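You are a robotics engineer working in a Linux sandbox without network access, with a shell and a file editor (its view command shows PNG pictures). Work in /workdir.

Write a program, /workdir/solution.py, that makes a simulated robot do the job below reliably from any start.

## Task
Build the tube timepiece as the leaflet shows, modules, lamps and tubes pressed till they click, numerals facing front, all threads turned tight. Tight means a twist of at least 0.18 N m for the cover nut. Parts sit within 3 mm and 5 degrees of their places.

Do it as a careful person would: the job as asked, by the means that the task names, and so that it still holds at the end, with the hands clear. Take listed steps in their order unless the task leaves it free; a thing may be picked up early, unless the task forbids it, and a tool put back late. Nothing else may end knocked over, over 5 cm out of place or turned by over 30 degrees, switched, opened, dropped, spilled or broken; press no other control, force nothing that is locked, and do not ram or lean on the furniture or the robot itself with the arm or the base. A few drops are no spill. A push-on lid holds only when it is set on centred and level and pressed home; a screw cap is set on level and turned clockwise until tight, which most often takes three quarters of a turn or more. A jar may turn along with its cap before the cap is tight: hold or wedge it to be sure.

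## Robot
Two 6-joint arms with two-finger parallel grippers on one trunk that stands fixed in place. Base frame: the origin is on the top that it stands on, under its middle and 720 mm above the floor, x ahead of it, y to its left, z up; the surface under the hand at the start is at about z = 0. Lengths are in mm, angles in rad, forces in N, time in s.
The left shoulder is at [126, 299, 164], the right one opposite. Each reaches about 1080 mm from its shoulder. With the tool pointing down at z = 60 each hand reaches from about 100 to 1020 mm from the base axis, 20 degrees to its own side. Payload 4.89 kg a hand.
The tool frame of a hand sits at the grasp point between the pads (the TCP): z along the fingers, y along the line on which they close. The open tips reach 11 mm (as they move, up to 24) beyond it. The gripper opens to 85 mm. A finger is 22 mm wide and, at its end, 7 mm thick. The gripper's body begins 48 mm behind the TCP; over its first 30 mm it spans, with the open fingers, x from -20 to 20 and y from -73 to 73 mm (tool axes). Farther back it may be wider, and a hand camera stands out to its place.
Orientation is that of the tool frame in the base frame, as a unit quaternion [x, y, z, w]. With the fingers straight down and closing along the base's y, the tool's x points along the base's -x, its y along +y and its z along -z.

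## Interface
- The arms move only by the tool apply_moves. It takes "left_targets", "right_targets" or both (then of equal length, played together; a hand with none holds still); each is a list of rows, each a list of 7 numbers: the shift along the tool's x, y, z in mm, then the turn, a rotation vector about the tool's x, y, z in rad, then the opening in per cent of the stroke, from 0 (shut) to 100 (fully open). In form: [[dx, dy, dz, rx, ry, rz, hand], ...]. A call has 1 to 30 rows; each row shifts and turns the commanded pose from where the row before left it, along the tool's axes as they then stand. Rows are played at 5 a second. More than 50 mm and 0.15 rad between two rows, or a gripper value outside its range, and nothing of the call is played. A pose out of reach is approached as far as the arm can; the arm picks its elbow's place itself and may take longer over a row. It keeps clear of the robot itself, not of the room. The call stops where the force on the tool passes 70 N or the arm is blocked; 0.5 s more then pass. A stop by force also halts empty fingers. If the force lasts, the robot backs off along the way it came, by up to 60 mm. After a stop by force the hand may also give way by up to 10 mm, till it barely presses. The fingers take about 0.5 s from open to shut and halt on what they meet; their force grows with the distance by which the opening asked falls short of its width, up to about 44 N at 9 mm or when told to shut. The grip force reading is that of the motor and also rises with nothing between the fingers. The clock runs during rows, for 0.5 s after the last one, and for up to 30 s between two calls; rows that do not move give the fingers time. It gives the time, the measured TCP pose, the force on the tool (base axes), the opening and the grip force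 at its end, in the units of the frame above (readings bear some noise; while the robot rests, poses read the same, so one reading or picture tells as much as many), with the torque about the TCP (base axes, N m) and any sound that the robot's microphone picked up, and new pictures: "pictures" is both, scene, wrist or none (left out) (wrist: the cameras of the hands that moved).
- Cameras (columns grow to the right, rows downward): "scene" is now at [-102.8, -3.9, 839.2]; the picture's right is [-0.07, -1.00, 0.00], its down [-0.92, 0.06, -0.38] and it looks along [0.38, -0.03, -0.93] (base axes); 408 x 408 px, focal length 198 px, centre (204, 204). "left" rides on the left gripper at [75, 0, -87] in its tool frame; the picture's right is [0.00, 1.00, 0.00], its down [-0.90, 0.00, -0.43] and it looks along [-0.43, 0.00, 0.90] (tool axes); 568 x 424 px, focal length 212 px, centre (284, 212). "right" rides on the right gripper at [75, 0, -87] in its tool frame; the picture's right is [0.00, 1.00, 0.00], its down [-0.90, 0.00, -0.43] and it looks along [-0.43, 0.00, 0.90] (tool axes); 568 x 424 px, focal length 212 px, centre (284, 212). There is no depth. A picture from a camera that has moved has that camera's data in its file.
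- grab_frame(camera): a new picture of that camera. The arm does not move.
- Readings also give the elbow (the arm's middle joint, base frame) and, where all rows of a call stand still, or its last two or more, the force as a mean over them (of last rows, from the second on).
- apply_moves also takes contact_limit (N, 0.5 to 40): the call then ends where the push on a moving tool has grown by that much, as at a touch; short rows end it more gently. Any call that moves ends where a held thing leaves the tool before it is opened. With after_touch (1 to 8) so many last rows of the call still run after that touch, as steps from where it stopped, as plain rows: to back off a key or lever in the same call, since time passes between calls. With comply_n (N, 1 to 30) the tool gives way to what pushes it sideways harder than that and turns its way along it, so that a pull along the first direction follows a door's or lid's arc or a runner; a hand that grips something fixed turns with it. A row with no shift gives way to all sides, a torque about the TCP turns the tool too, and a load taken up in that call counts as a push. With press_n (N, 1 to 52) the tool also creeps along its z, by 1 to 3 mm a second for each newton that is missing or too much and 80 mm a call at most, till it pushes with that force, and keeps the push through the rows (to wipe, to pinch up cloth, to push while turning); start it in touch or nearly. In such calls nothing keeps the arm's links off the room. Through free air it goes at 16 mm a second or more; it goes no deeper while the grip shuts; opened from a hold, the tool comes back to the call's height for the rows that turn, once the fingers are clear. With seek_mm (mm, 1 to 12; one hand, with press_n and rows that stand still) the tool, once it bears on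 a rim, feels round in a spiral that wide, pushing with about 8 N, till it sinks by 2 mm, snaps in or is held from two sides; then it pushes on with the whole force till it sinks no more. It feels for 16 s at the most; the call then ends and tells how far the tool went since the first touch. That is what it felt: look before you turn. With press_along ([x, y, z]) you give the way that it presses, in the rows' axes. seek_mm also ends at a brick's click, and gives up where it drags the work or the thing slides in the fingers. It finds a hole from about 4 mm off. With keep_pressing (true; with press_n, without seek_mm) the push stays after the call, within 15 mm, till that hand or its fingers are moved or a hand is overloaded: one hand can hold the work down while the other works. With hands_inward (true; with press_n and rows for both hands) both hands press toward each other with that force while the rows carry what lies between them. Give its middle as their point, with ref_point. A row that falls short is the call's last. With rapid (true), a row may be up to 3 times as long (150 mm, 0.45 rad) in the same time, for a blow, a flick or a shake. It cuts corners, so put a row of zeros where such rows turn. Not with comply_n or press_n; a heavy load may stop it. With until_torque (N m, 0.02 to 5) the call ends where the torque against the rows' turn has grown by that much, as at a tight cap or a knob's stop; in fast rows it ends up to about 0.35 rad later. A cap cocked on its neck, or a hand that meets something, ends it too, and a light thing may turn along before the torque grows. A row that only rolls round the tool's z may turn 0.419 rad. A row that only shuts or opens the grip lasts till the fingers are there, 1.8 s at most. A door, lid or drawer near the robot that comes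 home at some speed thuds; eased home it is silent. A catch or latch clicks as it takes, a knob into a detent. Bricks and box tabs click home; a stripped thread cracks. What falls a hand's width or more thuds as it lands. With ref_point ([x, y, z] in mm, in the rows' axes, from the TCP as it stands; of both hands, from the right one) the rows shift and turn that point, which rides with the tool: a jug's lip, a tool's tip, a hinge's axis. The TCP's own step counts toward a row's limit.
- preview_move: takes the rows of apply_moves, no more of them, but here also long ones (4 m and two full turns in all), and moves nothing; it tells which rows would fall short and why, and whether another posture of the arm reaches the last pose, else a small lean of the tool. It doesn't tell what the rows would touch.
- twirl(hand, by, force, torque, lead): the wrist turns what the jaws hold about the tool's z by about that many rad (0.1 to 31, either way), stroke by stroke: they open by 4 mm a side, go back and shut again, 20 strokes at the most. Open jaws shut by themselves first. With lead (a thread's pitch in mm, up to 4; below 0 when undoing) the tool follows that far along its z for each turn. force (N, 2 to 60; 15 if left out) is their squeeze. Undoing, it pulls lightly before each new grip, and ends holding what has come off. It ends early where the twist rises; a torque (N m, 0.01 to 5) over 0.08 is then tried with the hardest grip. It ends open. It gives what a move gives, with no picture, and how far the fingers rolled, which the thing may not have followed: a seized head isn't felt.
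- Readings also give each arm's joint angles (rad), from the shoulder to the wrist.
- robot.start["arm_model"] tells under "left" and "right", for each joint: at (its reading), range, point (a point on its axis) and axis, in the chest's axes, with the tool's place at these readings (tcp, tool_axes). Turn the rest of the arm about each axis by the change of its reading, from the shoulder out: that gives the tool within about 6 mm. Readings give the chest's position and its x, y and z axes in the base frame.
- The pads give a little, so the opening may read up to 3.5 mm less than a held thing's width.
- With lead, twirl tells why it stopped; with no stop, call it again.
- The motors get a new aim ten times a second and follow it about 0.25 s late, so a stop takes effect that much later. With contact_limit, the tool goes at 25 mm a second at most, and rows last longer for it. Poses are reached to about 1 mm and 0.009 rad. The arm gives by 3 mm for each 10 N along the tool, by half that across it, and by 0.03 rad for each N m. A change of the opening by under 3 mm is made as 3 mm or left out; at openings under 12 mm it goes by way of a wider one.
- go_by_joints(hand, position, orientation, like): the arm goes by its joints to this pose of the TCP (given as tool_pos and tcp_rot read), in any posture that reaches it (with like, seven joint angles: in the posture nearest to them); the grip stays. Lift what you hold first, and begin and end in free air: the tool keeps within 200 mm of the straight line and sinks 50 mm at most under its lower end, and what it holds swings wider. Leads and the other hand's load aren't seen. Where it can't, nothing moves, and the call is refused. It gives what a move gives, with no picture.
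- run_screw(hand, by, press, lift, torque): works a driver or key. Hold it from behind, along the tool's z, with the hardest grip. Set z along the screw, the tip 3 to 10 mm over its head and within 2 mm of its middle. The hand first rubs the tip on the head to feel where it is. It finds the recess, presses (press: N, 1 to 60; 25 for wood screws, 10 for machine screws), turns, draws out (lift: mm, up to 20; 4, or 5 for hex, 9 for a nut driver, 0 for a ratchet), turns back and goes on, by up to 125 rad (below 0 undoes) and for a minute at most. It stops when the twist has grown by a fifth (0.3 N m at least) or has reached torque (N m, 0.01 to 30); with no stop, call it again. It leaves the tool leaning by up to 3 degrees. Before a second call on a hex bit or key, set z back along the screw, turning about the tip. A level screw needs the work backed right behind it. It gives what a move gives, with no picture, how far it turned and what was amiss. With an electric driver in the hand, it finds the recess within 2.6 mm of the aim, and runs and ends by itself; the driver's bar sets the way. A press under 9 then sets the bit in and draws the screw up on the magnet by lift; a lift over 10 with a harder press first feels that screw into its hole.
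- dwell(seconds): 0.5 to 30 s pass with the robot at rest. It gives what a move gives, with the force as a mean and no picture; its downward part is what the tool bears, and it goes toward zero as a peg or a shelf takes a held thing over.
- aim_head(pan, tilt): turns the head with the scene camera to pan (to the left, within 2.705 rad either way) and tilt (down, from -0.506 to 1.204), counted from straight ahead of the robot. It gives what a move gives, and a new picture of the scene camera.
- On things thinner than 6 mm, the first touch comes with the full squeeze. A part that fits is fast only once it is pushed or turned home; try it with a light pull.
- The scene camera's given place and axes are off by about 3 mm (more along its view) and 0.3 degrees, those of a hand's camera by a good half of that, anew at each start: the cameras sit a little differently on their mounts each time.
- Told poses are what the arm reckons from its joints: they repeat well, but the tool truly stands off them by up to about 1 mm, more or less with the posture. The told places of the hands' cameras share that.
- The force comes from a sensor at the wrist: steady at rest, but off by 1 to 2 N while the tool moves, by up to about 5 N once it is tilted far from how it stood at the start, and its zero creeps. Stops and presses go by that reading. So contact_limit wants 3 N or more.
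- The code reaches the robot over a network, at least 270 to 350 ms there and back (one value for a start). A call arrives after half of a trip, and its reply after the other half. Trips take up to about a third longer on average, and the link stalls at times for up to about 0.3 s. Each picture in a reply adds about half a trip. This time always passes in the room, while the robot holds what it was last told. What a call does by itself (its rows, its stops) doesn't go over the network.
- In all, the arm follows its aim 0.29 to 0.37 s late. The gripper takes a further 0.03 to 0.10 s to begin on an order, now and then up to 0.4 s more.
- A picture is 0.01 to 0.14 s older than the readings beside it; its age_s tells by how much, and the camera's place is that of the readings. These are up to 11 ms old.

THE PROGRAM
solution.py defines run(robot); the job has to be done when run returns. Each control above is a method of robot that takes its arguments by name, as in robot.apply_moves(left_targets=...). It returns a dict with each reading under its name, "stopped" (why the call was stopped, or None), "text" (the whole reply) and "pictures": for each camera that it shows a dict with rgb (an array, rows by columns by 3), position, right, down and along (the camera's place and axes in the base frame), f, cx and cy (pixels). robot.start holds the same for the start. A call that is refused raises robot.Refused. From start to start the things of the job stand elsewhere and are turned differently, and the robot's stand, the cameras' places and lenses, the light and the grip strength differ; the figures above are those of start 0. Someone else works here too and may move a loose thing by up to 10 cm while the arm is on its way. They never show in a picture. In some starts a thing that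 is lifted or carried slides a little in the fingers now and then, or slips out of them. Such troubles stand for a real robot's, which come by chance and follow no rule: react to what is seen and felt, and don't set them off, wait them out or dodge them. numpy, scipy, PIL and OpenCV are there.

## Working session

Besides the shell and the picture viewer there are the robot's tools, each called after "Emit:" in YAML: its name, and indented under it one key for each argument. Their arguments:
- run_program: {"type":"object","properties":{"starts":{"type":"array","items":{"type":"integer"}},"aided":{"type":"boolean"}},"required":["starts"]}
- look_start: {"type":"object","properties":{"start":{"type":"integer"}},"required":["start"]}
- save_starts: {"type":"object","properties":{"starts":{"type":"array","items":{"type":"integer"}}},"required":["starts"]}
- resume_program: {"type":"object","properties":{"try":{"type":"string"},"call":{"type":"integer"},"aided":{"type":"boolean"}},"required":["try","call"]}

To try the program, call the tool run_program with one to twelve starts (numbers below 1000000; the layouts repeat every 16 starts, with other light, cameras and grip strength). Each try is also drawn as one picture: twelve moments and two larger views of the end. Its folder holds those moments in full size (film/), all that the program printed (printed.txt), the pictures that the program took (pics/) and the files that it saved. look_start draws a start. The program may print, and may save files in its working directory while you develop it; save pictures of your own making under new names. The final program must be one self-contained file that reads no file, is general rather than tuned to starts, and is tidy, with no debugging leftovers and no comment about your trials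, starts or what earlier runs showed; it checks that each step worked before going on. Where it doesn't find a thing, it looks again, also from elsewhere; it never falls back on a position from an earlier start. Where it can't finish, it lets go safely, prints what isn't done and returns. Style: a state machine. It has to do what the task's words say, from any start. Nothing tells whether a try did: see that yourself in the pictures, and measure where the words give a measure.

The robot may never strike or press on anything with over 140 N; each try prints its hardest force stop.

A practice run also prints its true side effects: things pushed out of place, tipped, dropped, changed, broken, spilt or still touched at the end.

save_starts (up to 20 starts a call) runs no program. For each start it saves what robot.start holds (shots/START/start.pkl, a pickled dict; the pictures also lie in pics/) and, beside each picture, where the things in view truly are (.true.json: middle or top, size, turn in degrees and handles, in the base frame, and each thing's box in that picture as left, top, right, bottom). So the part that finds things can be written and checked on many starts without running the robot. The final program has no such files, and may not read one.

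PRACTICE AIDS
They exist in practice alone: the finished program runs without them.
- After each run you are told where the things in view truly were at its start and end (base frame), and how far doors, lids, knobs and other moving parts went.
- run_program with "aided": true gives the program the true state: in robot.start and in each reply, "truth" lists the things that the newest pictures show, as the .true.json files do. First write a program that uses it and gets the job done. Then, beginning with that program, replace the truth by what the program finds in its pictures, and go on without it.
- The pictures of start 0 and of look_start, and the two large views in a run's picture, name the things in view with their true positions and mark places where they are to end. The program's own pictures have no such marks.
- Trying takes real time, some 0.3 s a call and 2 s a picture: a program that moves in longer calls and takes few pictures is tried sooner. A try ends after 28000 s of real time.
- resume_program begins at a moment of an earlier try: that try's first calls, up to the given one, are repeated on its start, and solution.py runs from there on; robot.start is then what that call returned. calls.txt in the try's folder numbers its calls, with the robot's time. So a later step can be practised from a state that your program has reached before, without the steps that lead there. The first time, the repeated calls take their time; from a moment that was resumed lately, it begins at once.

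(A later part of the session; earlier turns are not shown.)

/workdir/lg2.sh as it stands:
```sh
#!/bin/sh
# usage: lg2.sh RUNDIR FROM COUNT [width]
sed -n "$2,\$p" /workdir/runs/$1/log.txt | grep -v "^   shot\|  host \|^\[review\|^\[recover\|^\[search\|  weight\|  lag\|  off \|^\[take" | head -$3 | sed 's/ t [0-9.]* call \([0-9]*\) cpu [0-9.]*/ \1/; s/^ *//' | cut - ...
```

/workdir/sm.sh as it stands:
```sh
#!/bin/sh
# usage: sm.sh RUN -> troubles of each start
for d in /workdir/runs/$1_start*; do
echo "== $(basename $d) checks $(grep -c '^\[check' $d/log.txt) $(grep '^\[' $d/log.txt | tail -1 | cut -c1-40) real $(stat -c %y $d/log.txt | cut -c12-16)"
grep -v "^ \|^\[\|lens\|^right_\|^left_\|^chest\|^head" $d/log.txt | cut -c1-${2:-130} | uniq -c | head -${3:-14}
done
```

```bash
cd /workdir; ./sm.sh 051 140 11
```

```text
== 051_start100 checks 15 [stand_up] t 2977.7 call 1485 cpu 1.3  real 04:14
      3 press_home: the tube does not go home
      1 align: the tube does not go in
      1 take: the left arm stopped short: stopped in row 2 (left hand): the held thing left the tool; the commanded pose is now the measured one
      2 review: the plinth does not show
      1 take: the tube does not come free
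      1 review: the plinth does not show
      5 take: the tube does not come free
      1 take: the fingers did not close on the tube
      2 take: the tube does not come free
      1 Not done: tube
== 051_start101 checks 16 [stand_up] t 1488.6 call 763 cpu 0.1  real 03:39
== 051_start103 checks 16 [stand_up] t 1477.6 call 765 cpu 0.3  real 03:39
      1 the lamp is no longer where it was
== 051_start104 checks 4 [stand_up] t 1118.8 call 479 cpu 0.0  real 03:29
      1 the nut is no longer where it was
      8 take: the fingers did not close on the spacer
      1 Not done: spacer, cover, nut, nut, lamp, lamp, tube, tube, tube, tube, tube, tube
== 051_start105 checks 16 [stand_up] t 1818.4 call 908 cpu 1.3  real 03:48
      1 the lamp is no longer where it was
== 051_start106 checks 1 [stand_up] t 841.0 call 425 cpu 0.7  real 03:23
      1 press_board: the controller module does not click
      1 fetch: the controller module is not as it was
     10 take: the fingers did not close on the controller module
      1 Not done: controller module, timekeeper module, spacer, spacer, cover, nut, nut, lamp, lamp, tube, tube, tube, tube, tube, tube
== 051_start107 checks 16 [stand_up] t 1697.8 call 864 cpu 0.1  real 03:44
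== 051_start110 checks 16 [stand_up] t 1546.8 call 751 cpu 0.4  real 03:41
== 051_start111 checks 7 [stand_up] t 825.7 call 391 cpu 0.8  real 03:25
      1 Not done: nut, lamp, lamp, tube, tube, tube, tube, tube, tube
== 051_start96 checks 7 [stand_up] t 1381.0 call 715 cpu 0.8  real 03:31
      1 bring: the left arm stopped short: stopped in row 23 (left hand): the held thing left the tool; the commanded pose is now the measured one
      1 bring: the right arm stopped short: stopped in row 8 (right hand): the held thing left the tool; the commanded pose is now the measured one
     11 take: the fingers did not close on the nut
      1 Not done: nut, lamp, lamp, tube, tube, tube, tube, tube, tube
== 051_start98 checks 0 [stand_up] t 736.6 call 364 cpu 0.2  real 03:18
     12 take: the fingers did not close on the supply module
      1 Not done: supply module, controller module, timekeeper module, spacer, spacer, cover, nut, nut, lamp, lamp, tube, tube, tube, tube, tube, tu
== 051_start99 checks 16 [stand_up] t 1571.2 call 758 cpu 0.1  real 03:40
```

```bash
cd /workdir; ./lg2.sh 051_start98 22 34 190 | cut -c1-190; echo ======; n=$(grep -n "did not close" runs/051_start104/log.txt | head -1 | cut -d: -f1); ./lg2.sh 051_start104 $((n-22)) 26 150
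```

```text
right lens [-0.61  0.2   3.36] [ 0.14 -0.06  0.13] 1.0013 0.85 [166.84 193.68] -34.31
supply module [ 368. -241.    8.] 0.83(z0 t0 y-2) 0.77(z7 t0 y-2) 0.64(z2 t35 y-1) 0.58(z19 t180 y0) 0.65(z2 t35 y-1) 0.38(z14 t113 y-2)
controller module [387. -60.   8.] 0.56(z0 t0 y-96) 0.63(z7 t0 y-93) 0.44(z2 t35 y-101) 0.40(z2 t35 y-81)
timekeeper module [399.  16.   8.] 0.52(z17 t180 y0) 0.50(z0 t0 y-96) 0.76(z7 t0 y-96) 0.32(z15 t113 y84) 0.34(z15 t113 y-93) 0.41(z2 t35 y-66)
nut [338.  90.  10.] 0.78(z0 t0 y0) 0.49(z13 t90 y173) 0.52(z15 t180 y0)
nut [266.  -5.  10.] 0.76(z0 t0 y0) 0.47(z13 t90 y-131) 0.53(z15 t180 y0)
nut [280.  42.  10.] 0.03(z13 t90 y140)
lamp [258. 433.  35.] 0.83(z7 t0 y0) 0.00(z6 t90 y105) 0.13(z20 t90 y120)
lamp [296. 426.  35.] 0.00(z6 t90 y150) 0.33(z20 t90 y149) 0.83(z7 t0 y0)
spacer [276.  37.   6.] 0.88(z-0 t0 y0) 0.67(z7 t90 y174)
spacer [ 198. -189.    6.] 0.73(z7 t90 y125) 0.88(z-0 t0 y0)
[survey] 63 plinth [167. 194.   0.] y-34 t0 m0.64; tube hol [268. 499.   0.] y-90 t0 m0.81; tube [242. 574.   7.] y-90 t0 m0.00; tube [294. 574.   7.] y-90 t0 m0.00; tube [242. 524.   7.] y-
supply module [ 364. -239.    8.] 0.86(z0 t0 y-2) 0.51(z7 t0 y-1) 0.57(z2 t35 y-0) 0.56(z2 t35 y-3) 0.43(z19 t180 y0) 0.29(z14 t113 y177)
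level 0.86 free 0.90 lean 0
[locate] 71 supply module [ 371.04 -239.41    0.  ] y-2 t0 m0.86
[plan] 71 right seat 0 cost 5 lean 0/0 open 46
hover 0.8721731012281897 [ 0.01 -0.22  0.  ] 0.44704291399094803
take: the fingers did not close on the supply module
[locate] 95 supply module [ 371.05 -239.64    0.  ] y-3 t0 m0.86
[plan_rough] 95 right seat None cost 30 lean 0/0 open 50
take: the fingers did not close on the supply module
[locate] 118 supply module [ 371.05 -239.64    0.  ] y-3 t0 m0.86
[plan_rough] 118 right seat None cost 32 lean 0/0 open 52
take: the fingers did not close on the supply module
[locate] 142 supply module [ 371.05 -239.64    0.  ] y-3 t0 m0.86
[plan_rough] 142 left seat None cost 38 lean 0/0 open 52
take: the fingers did not close on the supply module
[locate] 169 supply module [ 371.05 -239.64    0.  ] y-3 t0 m0.86
[plan_rough] 169 left seat None cost 38 lean 15/15 open 50
take: the fingers did not close on the supply module
[locate] 192 supply module [ 371.05 -239.64    0.  ] y-3 t0 m0.86
[plan_rough] 192 left seat None cost 39 lean 15/15 open 52
take: the fingers did not close on the supply module
[locate] 215 supply module [ 371.05 -239.64    0.  ] y-3 t0 m0.86
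======
check 0.75 z 0.8
[check] 221 
spacer [ 183. -453.    6.] 0.63(z7 t90 y16) 0.77(z-0 t0 y0)
[locate] 229 spacer [ 182.66 -453.02   -0.  ] y0 t0 m0.77
[plan] 229 left seat 4 cost 46 lean 12/12 open 26
balk left refused [ 188.14 -457.56   90.25] [ 1.22  1.19  0.34  1.46  1.37 -2.08] [10. 46.]
balk left no route [ 181. -453.   83.] [ 1.23  1.24  0.26  1.38  1.4  -2.18] [-3. 46.]
[plan] 230 left seat 4 cost 50 lean 12/12 open 26
balk left refused [ 181. -453.   83.] [ 1.23  1.15  0.45  1.53  1.37 -1.92] [-1. 46.]
[plan] 231 left seat 4 cost 74 lean 6/6 open 26
balk left refused [ 187.09 -455.43   81.09] [ 1.24  1.12  0.52  1.62  1.44 -2.04] [-1. 45.]
balk left no route [ 180. -452.   82.] [ 1.26  1.15  0.44  1.53  1.48 -2.15] [-3. 46.]
[plan] 232 left seat 4 cost 75 lean 6/6 open 26
balk left refused [ 180. -452.   82.] [ 1.26  1.19  0.36  1.47  1.5  -2.41] [-4. 46.]
[plan] 233 left seat 4 cost 75 lean 6/6 open 26
balk left refused [ 186.78 -455.35   81.09] [ 1.24  1.09  0.58  1.67  1.43 -1.8 ] [ 4. 45.]
[plan] 234 left seat 4 cost 78 lean 20/20 open 26
hover 0.7507856200373887 [-0.14  0.11  0.  ] 0.0
take: the fingers did not close on the spacer
! REFUSED go_by_joints 246 it found no way there; nothing moved
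[locate] 259 spacer [ 182.52 -452.9    -0.  ] y0 t0 m0.77
[plan_rough] 259 left seat None cost 67 lean 15/15 open 39
take: the fingers did not close on the spacer
[locate] 282 spacer [ 182.52 -452.9    -0.  ] y0 t0 m0.77
[plan_rough] 282 right seat None cost 69 lean 32/32 open 39
take: the fingers did not close on the spacer
```

```bash
cd /workdir; n=$(grep -n "^\[check" runs/051_start111/log.txt | tail -1 | cut -d: -f1); ./lg2.sh 051_start111 $n 24 150; echo ...;  ./lg2.sh 051_start111 $n 400 | grep -c "^\[plan"; tail -12 runs/051_start111/log.txt | cut -c1-150; echo =====; n=$(grep -n "^\[check" runs/051_start106/log.txt | tail -1 | cut -d: -f1); ./lg2.sh 051_start106 $n 50 150
```

```text
[check] 379 
nut [ 232. -497.   10.] 0.69(z0 t0 y0) 0.57(z15 t180 y0) 0.45(z13 t90 y-58)
[locate] 387 nut [ 231.65 -495.84    0.  ] y0 t0 m0.69
[plan] 387 left seat 10 cost 22 lean 0/0 open 39
[plan_detour] 387 left seat None cost 44 lean 6/6 open 39
balk left refused [ 243.53 -457.25   90.05] [1.21 1.16 0.42 1.59 1.56 0.08] [17. 47.]
balk left no route [ 231. -495.   83.] [ 1.24  1.26  0.26  1.63  1.56 -0.07] [ 2. 45.]
[plan_detour] 388 left seat None cost 46 lean 6/6 open 39
balk left no route [ 232. -495.   83.] None [-99. -99.]
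[plan_detour] 388 left seat None cost 46 lean 6/6 open 39
balk left no route [ 232. -495.   83.] None [-99. -99.]
[plan_detour] 388 left seat None cost 46 lean 6/6 open 39
balk left no route [ 232. -495.   83.] None [-99. -99.]
[plan_detour] 388 left seat None cost 46 lean 6/6 open 39
balk left no route [ 232. -495.   83.] None [-99. -99.]
[plan_detour] 388 left seat None cost 46 lean 6/6 open 39
balk left no route [ 232. -495.   83.] None [-99. -99.]
[plan_detour] 388 left seat None cost 46 lean 6/6 open 39
balk left no route [ 232. -495.   83.] None [-99. -99.]
[plan_detour] 388 left seat None cost 46 lean 6/6 open 39
balk left no route [ 232. -495.   83.] None [-99. -99.]
[plan_detour] 388 left seat None cost 46 lean 6/6 open 39
balk left no route [ 232. -495.   83.] None [-99. -99.]
[plan_detour] 388 left seat None cost 46 lean 6/6 open 39
...
56
[plan_detour] t 776.5 call 388 cpu 1.9 left seat None cost 46 lean 6/6 open 39
      balk left no route [ 232. -495.   83.] None [-99. -99.]
[plan_detour] t 776.5 call 388 cpu 2.1 left seat None cost 46 lean 6/6 open 39
      balk left no route [ 232. -495.   83.] None [-99. -99.]
[plan_detour] t 776.5 call 388 cpu 2.0 left seat None cost 46 lean 6/6 open 39
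      balk left no route [ 232. -495.   83.] None [-99. -99.]
[plan_detour] t 776.5 call 388 cpu 2.1 left seat None cost 46 lean 6/6 open 39
      balk left no route [ 232. -495.   83.] None [-99. -99.]
[plan_detour] t 776.5 call 388 cpu 2.1 left seat None cost 46 lean 6/6 open 39
      balk left no route [ 232. -495.   83.] None [-99. -99.]
[stand_up] t 825.7 call 391 cpu 0.8 
Not done: nut, lamp, lamp, tube, tube, tube, tube, tube, tube
=====
[check] 99 
controller module [357. 184.   8.] 0.00(z0 t0 y-90) 0.00(z16 t180 y0) 0.76(z7 t0 y-90) 0.00(z2 t35 y-105) 0.00(z2 t35 y-30) 0.43(z14 t0 y-76)
level 0.76 free 0.77 lean 2
[locate] 107 controller module [355.05 182.14   7.  ] y-90 t0 m0.76
[plan] 107 right seat 1 cost 40 lean 12/12 open 33
hover 0.7643957043297607 [-0.31  0.13  0.  ] 0.09867757644154268
TRUE controller module off(tool) [-0.7 -0.7 -0.5] dyaw -0 tilt 1/1
load 0.84 0.87 [ 0.14 -1.02  0.09] [ 0.  -0.1  0.3] gap 19.9
TRUE controller module off(tool) [-0.2 -0.6  0.1] dyaw -0 tilt 0/0
load 0.69 0.68 [-1.13 -0.05  0.28] [ 0. -6. -0.] gap 19.9
miss 1.53 [173.54 243.61   0.05] 7.41
TRUE controller module off(tool) [-0.2  0.2 -0.6] dyaw -0 tilt 6/6
load 0.52 0.59 [-0.06  0.09 -0.  ] [ 0.  -0.1  0.1] gap 19.9
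miss 1.34 [173.74 243.6    0.02] 7.47
TRUE controller module off(tool) [-0.3  0.4 -0.3] dyaw 0 tilt 1/0
load 0.70 0.65 [-1.14 -0.03  0.28] [ 0. -6.  0.] gap 19.9
miss 1.20 [173.92 244.03  -0.14] 7.40
TRUE controller module off(tool) [-0.5 -0.1 -0.3] dyaw 0 tilt 7/6
load 0.63 0.61 [-0.29  0.16  0.07] [0.  0.  0.3] gap 19.9
miss 0.52 [173.81 243.58  -0.18] 7.49
peck 0 touch 7.4 height 6.2 [-1.8 -1.6 15.5] [] [0.1  0.05]
press 18 height 6.1 [-1.8 -1.7 16.4] []
press 25 height 5.3 [-3.4 -4.1 24.2] []
press 32 height 4.0 [-3.7 -6.1 32.2] []
press 39 height 3.4 [-3.8 -4.5 37.6] []
press 46 height 2.5 [-4.4 -6.  44.6] []
board 10 height 3.3 [-3.5 -2.4  9.8] []
board 20 height 3.0 [-4.2 -5.3 20. ] []
board 30 height 2.3 [-4.5 -7.4 29. ] []
board 40 height 1.8 [ -8.1 -10.3  39.4] []
board 50 height 1.4 [ -8.6 -12.8  49.1] []
[press_board] 149 
press_board: the controller module does not click
[back_out] 156 
[plan] 156 right seat 1 cost 6 lean 0/0 open 33
hover 0.23202437006422688 [-2.43  0.65  0.  ] 5.273147994585626
fetch: the controller module is not as it was
controller module [361. 226.   8.] 0.00(z2 t35 y30) 0.00(z16 t180 y0) 0.34(z7 t0 y-58) 0.37(z14 t113 y-52) 0.38(z16 t35 y45) 0.44(z31 t180 y90)
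controller module [377. 194.   8.] 0.48(z17 t180 y0) 0.44(z31 t180 y0) 0.50(z7 t0 y-153) 0.49(z14 t0 y-154) 0.00(z2 t35 y-90) 0.00(z16 t35 y-90)
controller module [389. 229.   8.] 0.18(z2 t35 y-34) 0.14(z16 t180 y180) 0.15(z-0 t0 y-40) 0.15(z7 t0 y-44) 0.15(z2 t35 y-78) 0.14(z14 t113 y-68)
controller module [405. 218.   8.] 0.25(z16 t180 y90) 0.24(z14 t113 y59) 0.24(z7 t0 y-69) 0.13(z0 t0 y-115) 0.13(z2 t35 y-68) 0.24(z14 t113 y57)
controller module [389. 229.   8.] 0.18(z2 t35 y-34) 0.14(z16 t180 y180) 0.15(z-0 t0 y-40) 0.15(z7 t0 y-44) 0.15(z2 t35 y-78) 0.14(z14 t113 y-68)
controller module [405. 218.   8.] 0.25(z16 t180 y90) 0.24(z14 t113 y59) 0.24(z7 t0 y-69) 0.13(z0 t0 y-115) 0.13(z2 t35 y-68) 0.24(z14 t113 y57)
[locate] 183 controller module [384.85 201.97   7.  ] y-153 t0 m0.50
controller module [367. 219.   8.] 0.47(z14 t0 y-49) 0.00(z16 t180 y0) 0.00(z2 t35 y15) 0.00(z0 t0 y-45) 0.00(z16 t35 y15) 0.39(z7 t0 y1)
controller module [385. 227.   8.] 0.29(z16 t180 y0) 0.32(z31 t180 y0) 0.17(z0 t0 y-105) 0.14(z7 t0 y-109) 0.20(z2 t35 y-86) 0.22(z2 t35 y-117)
controller module [350. 246.   8.] 0.10(z14 t0 y-46) 0.00(z0 t0 y-45) 0.09(z7 t0 y-46) 0.00(z16 t180 y0) 0.00(z2 t35 y30) 0.13(z16 t35 y16)
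[locate] 195 controller module [358.34 219.05  14.  ] y-49 t0 m0.47
[plan_rough] 195 left seat None cost 39 lean 0/0 open 50
take: the fingers did not close on the controller module
```

```bash
cd /workdir; ls; wc -l src/*.py; cat mk.sh; ls runs | tail -20
```

```text
bak
dev
lg.sh
lg2.sh
mk.sh
pics
runs
shots
sm.sh
solution.py
src
start0
view
    77 src/a_head.py
    85 src/b_arm.py
   214 src/c_space.py
   151 src/d_body.py
   275 src/e_see.py
   176 src/f_kit.py
   239 src/g_find.py
   175 src/h_grasp.py
   126 src/i_chart.py
   162 src/j_cell.py
   655 src/k_build.py
  2335 total
#!/bin/sh
# usage: mk.sh [experiment.py]  -> solution.py from the library parts and an experiment; alone, without the #D lines
cd /workdir
if [ $# = 0 ]; then cat src/[a-z]_*.py | grep -v '#D$' > solution.py; else cat src/[a-z]_*.py "$@" > solution.py; fi
python3 -c "import ast;ast.parse(open('solution.py').read())"
049_start83
049_start84
049_start86
049_start88
050_start78
050_start79
050_start82
050_start90
051_start100
051_start101
051_start103
051_start104
051_start105
051_start106
051_start107
051_start110
051_start111
051_start96
051_start98
051_start99
```

```bash
cd /workdir; cat src/k_build.py | sed -n 1,520p
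```

```text
# ---------------------------------------------------------------- the state machine

PECKS = [np.zeros(3), np.zeros(3), *[reach * carry(turn(Z, angle), X) for reach, step in ((0.9, 60), (1.8, 45))
                        for angle in range(0, 360, step)]]
SNAPPING = (*MODULES, LAMP, TUBE)
TIGHT, PATIENCE = 0.28, 330


def aim_for(held, place, level=False):
    """The pose on the arm's grid that brings a held part to a place. A slight lean makes up for the grid."""
    tool = place @ inverse(held)
    if level:
        turned = turn(Z, yaw_of(tool @ DOWN)) @ DOWN
        return on_grid(shifted(turned, place[:3, 3] - carry(turned, held[:3, 3])))
    point, lever = np.round(tool[:3, 3]), place[:3, 3] - tool[:3, 3]
    lean = np.cross(lever, (tool[:3, 3] - point) * (1, 1, 0)) / (lever @ lever)
    return pose(point, Rotation.from_rotvec(lean).as_matrix() @ tool[:3, :3])


class Builder:
    """Each state is a method that does one step and returns the next state.

    The part in work is the thing. It goes to a seat on the plinth or, where no hold brings it there, to a
    spare place in its holder or on the mat to be taken anew. It is engaged once it is in its socket.
    Each step, and each setback all the more, wears the patience down; each part that is seated restores it.
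    """

    def __init__(self, robot):
        self.cell = Cell(robot)
        self.open = list(range(len(SEATS)))
        self.thing = self.grasp = self.host = self.taken = self.hint = None
        self.patience, self.pecks, self.setbacks, self.engaged, self.failed = PATIENCE, 0, 0, False, []

    @property
    def arm(self):
        return self.cell.arm

    @property
    def chart(self):
        return self.cell.chart

    @property
    def kind(self):
        return SEATS[self.open[0]][0]

    @property
    def seat(self):
        """The number of the seat to which the part is going, or None if it goes to a spare place."""
        if self.host is not self.chart.plinth:
            return None
        return min(self.open, key=lambda seat: distance(SEATS[seat][1], self.grasp.seat))

    @property
    def place(self):
        """Where the part in hand is to go."""
        return self.host.frame @ self.grasp.seat if self.host else self.grasp.seat

    @property
    def height(self):
        """How far the part in hand is above its place."""
        return (self.arm.measured @ self.chart.held - self.place)[2, 3]

    def run(self):
        state = self.prepare
        while state and self.patience > 0:
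            self.patience -= 1
            state = self.attempt(state, self.recover)
        for state in (self.carry_away, self.put_down, self.stand_up):
            self.attempt(state)
        if self.open:
            print('Not done:', ', '.join(SEATS[seat][0].name for seat in self.open))

    def attempt(self, state, otherwise=None):
        try:
            return state()
        except (Trouble, self.cell.robot.Refused) as trouble:
            print(f'{state.__name__}: {trouble}')
            self.patience -= 20
            return otherwise

    # Finding the kit

    def prepare(self):
        """Stands both arms up, and finds the bench and the plinth with the scene camera."""
        cell = self.cell
        bench = find_mat([cell.overview(0.0)]) or find_mat([cell.overview(pan) for pan in (-0.6, 0.6)])
        if bench is None:
            raise Trouble('the mat does not show')
        cell.chart = Chart(bench)
        for hand in HANDS:
            cell.park(hand)
        view = cell.overview(0.0)
        cell.chart.bench = bench = find_mat([view]) or bench
        view.balance(bench, [])
        cell.chart.things.append(find_slab([Search(view, bench, [])], PLINTH, bench))
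        return self.survey

    def survey(self):
        """Calibrates both hand cameras on the plinth and charts the bench."""
        bench, shots = self.chart.bench, []
        for hand in ('left', 'right'):
            shots += self.cell.calibrate(hand)
            for y in bench.left - 110 - 260 * np.arange(4):
                if (y > 0) == (hand == 'left'):
                    shots.append(self.cell.look_at((bench.far - 170, y, 0), WIDE, 10, hands=[hand]))
        views = [self.cell.view(shot) for shot in shots if shot]
        self.chart.revise(views)
        self.chart.things += self.chart.find_module_holder(views)
        self.chart.floor = 0
        return self.choose

    def choose(self):
        """Picks the next part in the leaflet's order."""
        if not self.open:
            return None
        loose = self.chart.loose(self.kind)
        if not loose:
            return self.search
        self.thing = min(loose, key=lambda thing: (thing.bottom < 20, thing.middle[0]))
        return self.locate

    def search(self):
        """Looks for a missing part: round where it was last seen, then all over the bench."""
        chart, bench, known, eyes = self.chart, self.chart.bench, self.chart.loose(self.kind), []
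        hint = chart.plinth.middle if self.hint is None else self.hint
        spots = lattice((130, bench.far - 110), bench.left - 50 - 180 * np.arange(6), [0])
        for spot in [hint * (1, 1, 0)] * 2 + sorted(spots, key=lambda spot: np.linalg.norm(spot - hint)):
            shot = self.cell.look_at(spot, 240, 20, eyes)
            if shot:
                eyes.append(shot.picture['position'])
                view = self.cell.view(shot)
                chart.revise([view])
                if self.kind is TUBE and len(chart.all_of(TUBE)) < KIT[TUBE]:
                    chart.things += chart.find([view], TUBE, spot)[:1]
                if any(thing not in known for thing in chart.loose(self.kind)):
                    return self.choose
        self.patience -= 70
        raise Trouble(f'no {self.kind.name} is to be seen')

    def locate(self):
        """Measures from two sides how the chosen part lies."""
        chart, thing, views = self.chart, self.thing, []
        self.hint = thing.middle
        if thing.kind is TUBE and lean_of(thing.frame) < 5:
            return self.read_tube if thing.bottom < 20 else self.plan
        for _ in range(2):
            shot = self.cell.look_at(thing.middle, NEAR, 28, [view.eye for view in views])
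            views += [self.cell.view(shot)] if shot else []
        if not views:
            raise Trouble(f'no view of the {thing.kind.name}')
        chart.things.remove(thing)
        found = chart.find(views, thing.kind, thing.middle, 40)
        if not found and (again := chart.judge(views, thing, free=lean_of(thing.frame) > 5)).merit > 0.65:
            found = [again]
        if found:
            self.thing = min(found, key=lambda other: np.linalg.norm(other.middle - thing.middle))
            if thing.kind in MODULES:
                free = chart.judge(views, self.thing, free=True)
                print('      level %.2f free %.2f lean %.0f'%(self.thing.merit,free.merit,lean_of(free.frame)))  #D
                if free.merit > self.thing.merit + 0.05 or lean_of(self.thing.frame) > 5:
                    self.thing = free
            chart.note(self.thing)
        else:
            self.failed.append(thing.frame)
            if self.stubborn:
                chart.note(thing)
                return self.plan_rough
        chart.revise(views)
        return self.plan if self.thing in chart.things else self.choose

    def read_tube(self):
        """Measures where the chosen tube stands and which way its numeral faces."""
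        chart, tube = self.chart, self.thing
        tube.frame = upright(*tube.frame[:2, 3], SUNK, yaw_of(tube.frame))
        for side in yaw_of(tube.frame) - 90 + np.array([0, 50, -50, 110, -110, 180]):
            shot = self.cell.look_at(carry(tube.frame, 11 * Z), NEAR, 42, side=side)
            if shot:
                view = self.cell.view(shot)
                chart.revise([view])
                if tube not in chart.things:
                    return self.choose
                tube.frame = chart.judge([view], tube).frame
                frame = read_mark(view, tube.frame, solids_of(chart.apart_from(tube), glass=True))
                if frame is not None:
                    tube.frame = frame
                    return self.plan
        return self.plan_turn

    # Taking a part

    def open_seats(self):
        """The plinth, and the poses in which the chosen part may sit on it, each with a cost."""
        kind, plinth = self.thing.kind, self.chart.plinth
        step = 360 if kind is TUBE else kind.period or 15
        return plinth, [(0, frame) for seat in self.open if SEATS[seat][0] is kind
                        for frame in turned(plinth.frame @ SEATS[seat][1], step)]

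    def spare_places(self):
        """Where else the chosen part can stand, and on what: in its holder if it has pins, else on the mat.

        It may be let go from a little higher. One that lies on its back may be turned only part of the way.
        """
        thing, kind, holders = self.thing, self.thing.kind, self.chart.all_of(TUBE_HOLDER)
        if holders and kind in (LAMP, TUBE):
            return holders[0], [(12 * drop, frame) for drop in (0, 2.5) for slot in self.chart.free_slots(kind, thing)
                                for frame in turned(shifted(slot, drop * Z), 15)]
        spot = self.free_spot()
        tips = [0, *[sign * tip for tip in (35, 65, 113) if tip < lean_of(thing.frame) - 55 for sign in (1, -1)]]
        return None, [(2 * abs(tip) + 6 * drop, shifted(frame @ kind.lying(tip), drop * Z))
                      for tip in tips for drop in (0, 4, 7.5) for frame in turned(pose(spot), 30)]

    def better_lies(self):
        """Poses on a free spot in which the chosen part lies as it does now, best such that it can be stood up."""
        thing, (_, places) = self.thing, self.spare_places()
        lie = shifted(thing.frame, 2 * Z - np.append(thing.middle[:2], thing.bottom))
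        frames = [spot @ lie for spot in turned(pose(self.free_spot()), 45)]
        grasps = [best_grasp(self.planners(), Thing(thing.kind, frame), places, None, self.arm.hand) for frame in frames]
        return None, [(grasp.cost if grasp else 300, frame) for grasp, frame in zip(grasps, frames)]

    @property
    def stubborn(self):
        """Whether two tries at the chosen part have failed where it lies, outside of its holder."""
        thing = self.thing
        in_holder = thing.kind in SLOTS and lean_of(thing.frame) < 5 and abs(thing.frame[2, 3] - SUNK) < 1.5
        return not in_holder and sum(np.linalg.norm(miss[:2, 3] - thing.middle[:2]) < 40 for miss in self.failed) > 1

    def planners(self):
        return {hand: self.cell.planner(hand, self.thing) for hand in HANDS}

    def choose_grasp(self, host, seats, ways=holds):
        """Takes on the best way to bring the chosen part to one of the seats. Returns whether there is one."""
        grasp = best_grasp(self.planners(), self.thing, seats, self.plinth_if(host), self.arm.hand, self.failed, ways)
        if grasp:
            self.grasp = grasp
            self.head_for(host, grasp.seat)
        return bool(grasp)

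    def plinth_if(self, host):
        return host.frame if host is self.chart.plinth else None

    def head_for(self, host, seat):
        self.host, self.grasp.seat = host, inverse(host.frame) @ seat if host else seat

    def plan(self):
        """Chooses the hand, the hold and the seat."""
        thing, (plinth, seats) = self.thing, self.open_seats()
        nearest = min(seats, key=lambda seat: distance(seat[1], thing.frame) + angle_between(seat[1], thing.frame) / 99)
        self.engaged = bool(lean_of(thing.frame) < 5
                            and np.all(np.abs(nearest[1] - thing.frame)[:3, 3] < (2, 2, thing.kind.entry)))
        if self.stubborn and not self.engaged:
            return self.plan_rough
        if self.choose_grasp(plinth, [nearest] if self.engaged else seats):
            return self.fetch
        self.engaged = False
        return self.plan_detour

    def plan_detour(self):
        """Chooses how to set a part down elsewhere, when no hold brings it to its seat."""
        (plinth, seats), (host, places) = self.open_seats(), self.spare_places()
        onward = list(leading_on(self.planners(), self.thing.kind, places, seats, plinth.frame))
        if self.choose_grasp(host, onward) or self.choose_grasp(host, places) or self.choose_grasp(*self.better_lies()):
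            return self.fetch
        return self.plan_rough

    def plan_rough(self):
        """Chooses how to catch a part that lies awkwardly, and move it to a free spot where it can settle."""
        if not self.choose_grasp(*self.better_lies(), rough_holds):
            raise Trouble(f'no way to take the {self.thing.kind.name}')
        return self.fetch

    def plan_turn(self):
        """Chooses how to turn a tube round in its holder, so that its hidden mark comes to light."""
        holder, places = self.spare_places()
        if not self.choose_grasp(holder, [place for place in places if angle_between(place[1], self.thing.frame) > 115]):
            raise Trouble('no way to turn the tube round')
        return self.fetch

    def plan_anew(self):
        """Chooses another place for the part in hand. After two setbacks with this hold, it is a spare place."""
        planner, pinch = self.cell.planner(self.arm.hand), self.grasp.pinch
        for host, seats in [self.open_seats(), self.spare_places()][self.seat is None or self.setbacks > 1:]:
            _, seat = best_seat(planner, self.thing.kind, pinch, self.chart.held, seats, self.plinth_if(host))
            if seat is not None:
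                self.head_for(host, seat)
                self.pecks = 0
                return self.bring
        raise Trouble(f'no place for the {self.thing.kind.name}')

    def free_spot(self):
        """A free spot on the bench near the chosen part that both hands can reach."""
        thing, bench = self.thing, self.chart.bench
        spots = lattice(np.arange(160, bench.far - 70, 15), np.arange(bench.left - MAT_LENGTH, bench.left, 15), [0])
        room = Clutter(solids_of(self.chart.apart_from(thing))).distances(spots + 10 * Z)
        from_arms = np.hypot(spots[:, 0] - SHOULDER[0], np.abs(spots[:, 1]) + SHOULDER[1])
        ease = np.minimum(room, thing.kind.radius + 50) + np.minimum(from_arms, 300)
        ease -= np.maximum(np.abs(spots[:, 1]) - 280, 0)
        return spots[np.argmin(np.linalg.norm(spots - thing.middle, axis=1) - 20 * ease)]

    def fetch(self):
        """Goes over the part, makes sure that the robot accepts the whole way, and looks once more."""
        cell, thing, grasp = self.cell, self.thing, self.grasp
        tool, final = thing.frame @ inverse(grasp.held), self.place @ inverse(grasp.held)
        turns = [] if self.seat is None else working_turns(cell.planner(grasp.hand, thing), thing.kind, final,
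                                                           grasp.pinch.release)
        cell.arms[grasp.hand].opening = grasp.opening
        try:
            cell.go(grasp.hand, *[backed(tool, length, grasp.slanted) for length in (HOVER, HOVER / 2, 0)])
            cell.way(self.arm, [shifted(final, HOVER * Z), final, *[spun(final, angle) for angle in turns]],
                     carry(grasp.held, thing.kind.points), thing)
        except Blocked:
            self.patience -= 4
            return self.plan_rough if grasp.pinch.rough else self.plan_detour if self.seat is None else self.plan
        self.failed.append(tool)
        if not grasp.pinch.rough:
            seen = self.chart.judge([cell.view(cell.shoot())], thing)
            print('      hover',seen.merit,(seen.frame-thing.frame)[:3,3],angle_between(seen.frame,thing.frame))  #D
            if seen.merit < 0.4:
                self.chart.things.remove(thing)
                raise Trouble(f'the {thing.kind.name} is not as it was')
            thing.frame = seen.frame
        return self.take

    def take(self):
        """Closes the fingers on the part and lifts it, unless it sits in its socket already."""
        arm, thing, grasp = self.arm, self.thing, self.grasp
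        tool = thing.frame @ inverse(grasp.held)
        arm.line(on_grid(backed(tool, 24, grasp.slanted)))
        arm.settle(arm.aim)
        unloaded = arm.force[2]
        if arm.feel(on_grid(tool), 6, 4):
            if not grasp.pinch.rough:
                raise Trouble(f'the fingers met something on their way to the {thing.kind.name}')
            arm.play([shifted(arm.measured, 3 * Z)])
        arm.grip(0)
        if grasp.pinch.rough:
            grasp.pinch.width = max(arm.gap, 5)
        if abs(arm.gap - grasp.pinch.width) > 2.5:
            raise Trouble(f'the fingers did not close on the {thing.kind.name}')
        self.chart.load, self.pecks, self.setbacks, arm.heard = thing, 0, 0, []
        self.chart.held = self.taken = pose(carry(inverse(arm.measured), tool[:3, 3]) * (1, 0, 1)) @ grasp.held
        if self.engaged:
            return self.screw if thing.kind is NUT else self.press_home
        start = arm.aim
        loose, clear = (backed(start, rise, True) if grasp.slanted else shifted(start, rise * Z) for rise in (9, HOVER))
        stuck = arm.feel(loose, 12, 3)
        print('      weight %.1f'%(unloaded-arm.force[2]))  #D
        if stuck or unloaded - arm.force[2] > 3.5:
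            arm.feel(start, 12)
            self.let_go()
            raise Trouble(f'the {thing.kind.name} does not come free')
        arm.line(clear)
        self.failed.pop()
        return self.bring

    # Setting it in

    def look_past_load(self, from_afar=False):
        """Measures the part in hand, and the plinth or holder that is to take it, in one picture."""
        chart, thing, view = self.chart, self.thing, self.cell.view(self.cell.shoot())
        tool = self.arm.measured
        pivot = pose(carry(tool @ self.taken, self.grasp.pinch.point), tool[:3, :3])
        thing.frame, share = find_held(view, thing.kind, tool @ self.taken, pivot, from_afar)
        overlap = Search(view, chart.bench, []).overlap(thing.kind, thing.frame)
        print('      load %.2f %.2f'%(share,overlap),(inverse(tool)@thing.frame-self.taken)[:3,3],np.degrees(Rotation.from_matrix((inverse(tool)@thing.frame@inverse(self.taken))[:3,:3]).as_rotvec()).round(1),'gap',self.arm.gap)  #D
        if max(share, overlap) < 0.25:
            raise Trouble(f'the {thing.kind.name} does not show in the fingers')
        chart.held = inverse(tool) @ thing.frame
        self.taken = chart.held if from_afar else self.taken
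        chart.measure(self.host, view)

    def over(self, height, offset=0.0):
        """The hand's pose that holds the part so high over its place."""
        level = self.thing.kind is NUT and self.seat is not None
        return aim_for(self.chart.held, shifted(self.place, height * Z + offset), level)

    def bring(self):
        """Carries the part over its place."""
        try:
            self.cell.go(self.arm.hand, self.over(HOVER), self.over(0))
        except Blocked:
            self.patience -= 4
            return self.plan_anew
        if not self.host:
            return self.set_down
        self.look_past_load(from_afar=True)
        if self.host.touched:
            return self.review
        return self.align if distance(self.over(HOVER), self.arm.aim) < 6 else self.bring

    def set_down(self):
        """Lowers the part till it stands on the spare spot."""
        if not self.arm.feel(self.over(8), 5, 4):
            self.arm.feel(shifted(self.arm.aim, -16 * Z))
        return self.release

    def align(self):
        """Holds the part just over its socket, and corrects the hand until one picture shows the two in line.

        After a miss it aims a little to the side. A nut is first aimed beside its stud, to learn the stud's height.
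        """
        arm, kind = self.arm, self.thing.kind
        offsets = [4 * arm.aim[:3, 1]] * (kind is NUT) + PECKS
        if self.pecks >= len(offsets):
            raise Trouble(f'the {kind.name} does not go in')
        offset, ends = offsets[self.pecks], np.outer((1, -1), X) * (kind.radius - 10) * (kind.period > 0)
        for attempt in range(4):
            tool = self.over(kind.entry + 5, offset)
            if attempt and np.allclose(tool, arm.aim, atol=0.004):
                break
            if arm.feel(tool, 6, 8):
                raise Trouble(f'the {kind.name} met something above its seat')
            arm.settle(tool)
            self.look_past_load()
            miss = np.abs(carry(arm.measured @ self.chart.held, ends) - carry(self.place, ends) - offset)[:, :2].max()
            print('      miss %.2f'%miss,self.chart.plinth.frame[:3,3],'%.2f'%yaw_of(self.chart.plinth.frame))  #D
            if miss > 6 or self.host.touched:
                return self.bring
            if miss < 0.4 + 0.1 * attempt + 0.6 * (kind is COVER or kind is NUT and not self.pecks):
                break
        return self.set_in

    def set_in(self):
        """Lowers the part till it touches and tries whether it is in. The socket's rim tells its true height."""
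        arm, chart, kind = self.arm, self.chart, self.thing.kind
        arm.heard, above, self.host.touched = [], arm.aim, True
        arm.feel(shifted(arm.aim, -(self.height + 1.5) * Z))
        touch, inside, in_earnest = self.height, kind.entry - 1.3 if kind is NUT else 3.5, self.pecks or kind is not NUT
        if in_earnest and touch > 3.5:
            arm.press(17 if kind in MODULES else 6)
        if kind is TUBE and self.seat is not None and self.height > inside:
            self.find_keyway()
        height = self.height
        print('      peck',self.pecks,'touch %.1f height %.1f'%(touch,self.height),arm.force,arm.heard,(arm.measured@self.chart.held-self.place)[:2,3])  #D
        sunk = kind is not NUT and height < touch - (0.9 if kind in MODULES else 3)
        self.engaged = bool(in_earnest and (sunk or height < inside))
        if not self.engaged:
            arm.ease()
            self.engaged = arm.feel(above, 3.5) and kind in MODULES
        if self.engaged and self.seat is None:
            return self.release
        if self.engaged:
            return {NUT: self.screw, TUBE: self.face_front}.get(kind, self.press_home)
        if self.seat is not None:
            rise = np.clip(kind.entry - height, -2.5, 2.5) * above[2, :3]
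            self.taken, chart.held = shifted(self.taken, rise), shifted(chart.held, rise)
        self.pecks += 1
        return self.align if self.pecks % 4 else self.bring

    def turn_under_push(self, degrees, step, **options):
        """Turns the hand counterclockwise while it pushes lightly. Returns whether the twist stopped it."""
        arm = self.arm
        count = max(1, round(abs(degrees) / step))
        stop = arm.play([spun(arm.aim, degrees * row / count) for row in range(1, count + 1)], press_n=4,
                        press_along=(-arm.aim[2, :3]).tolist(), **options)
        arm.aim = shifted(arm.aim, ((arm.measured - arm.aim)[2, 3] - arm.GIVE * max(arm.force[2], 0)) * Z)
        return bool(stop)

    def find_keyway(self):
        """Turns the tube to and fro till its key drops in."""
        for degrees in (SWEEP, -2 * SWEEP):
            self.turn_under_push(degrees, 3, until_torque=0.08)
            if self.height < 3.5:
                return

    def press_home(self):
        """Presses the part down; one that snaps in, ever harder till it clicks."""
        arm, kind = self.arm, self.thing.kind
        for force in (18, 25, 32, 39, 46) if kind in SNAPPING else (6, 6, 9, 12):
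            if kind not in SNAPPING and self.height > 2:
                arm.feel(shifted(arm.aim, -(self.height + 1.5) * Z))
            arm.press(force)
            print('      press',force,'height %.1f'%self.height,arm.force,arm.heard)  #D
            if arm.clicked if kind in SNAPPING else self.height < 2:
                arm.ease()
                return self.release
        arm.ease()
        if kind in MODULES:
            return self.press_board
        raise Trouble(f'the {kind.name} does not go home')

    def press_board(self):
        """Loosens the hold on a module that sticks half way, and presses on its board with the fingertips."""
        arm = self.arm
        arm.grip(self.grasp.pinch.width + 3)
        for force in (10, 20, 30, 40, 50):
            arm.press(force)
            print('      board',force,'height %.1f'%self.height,arm.force,arm.heard)  #D
            if arm.clicked:
                break
        arm.ease()
        if not arm.clicked:
            raise Trouble(f'the {self.thing.kind.name} does not click')
        return self.release

    def face_front(self):
        """Feels for both ends of the tube's play in its keyway and leaves it midway."""
        arm, ends = self.arm, []
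        arm.ease()
        start = arm.aim
        for sign in (1, -1):
            arm.play(straight(arm.aim, spun(start, sign * 30), 5, 1.2), until_torque=0.06)
            ends.append(wrap(yaw_of(arm.measured @ inverse(start))))
        print('      ends',np.round(ends,1),arm.heard)  #D
        arm.follow(straight(arm.aim, spun(start, np.mean(ends) if 19 < ends[0] - ends[1] < 32 else 0), 5, 3))
        arm.settle(arm.aim)
        return self.press_home

    def screw(self):
        """Turns the nut down, stroke by stroke, till it is tight."""
        arm, chart = self.arm, self.chart
        chart.plinth.touched = True
        start, depth, opening = on_grid(arm.aim), self.grasp.held[2, 3], self.grasp.pinch.release
        span = max(stroke(self.cell.planner(arm.hand), start, opening), 2 * STROKE)
        for _ in range(3300 // span + 2):
            if self.turn_under_push(-span, 15, until_torque=0.1):
                for _ in range(12):
                    print('      twist %.2f'%arm.twist,'height %.1f'%self.height)  #D
                    if arm.twist > TIGHT:
```

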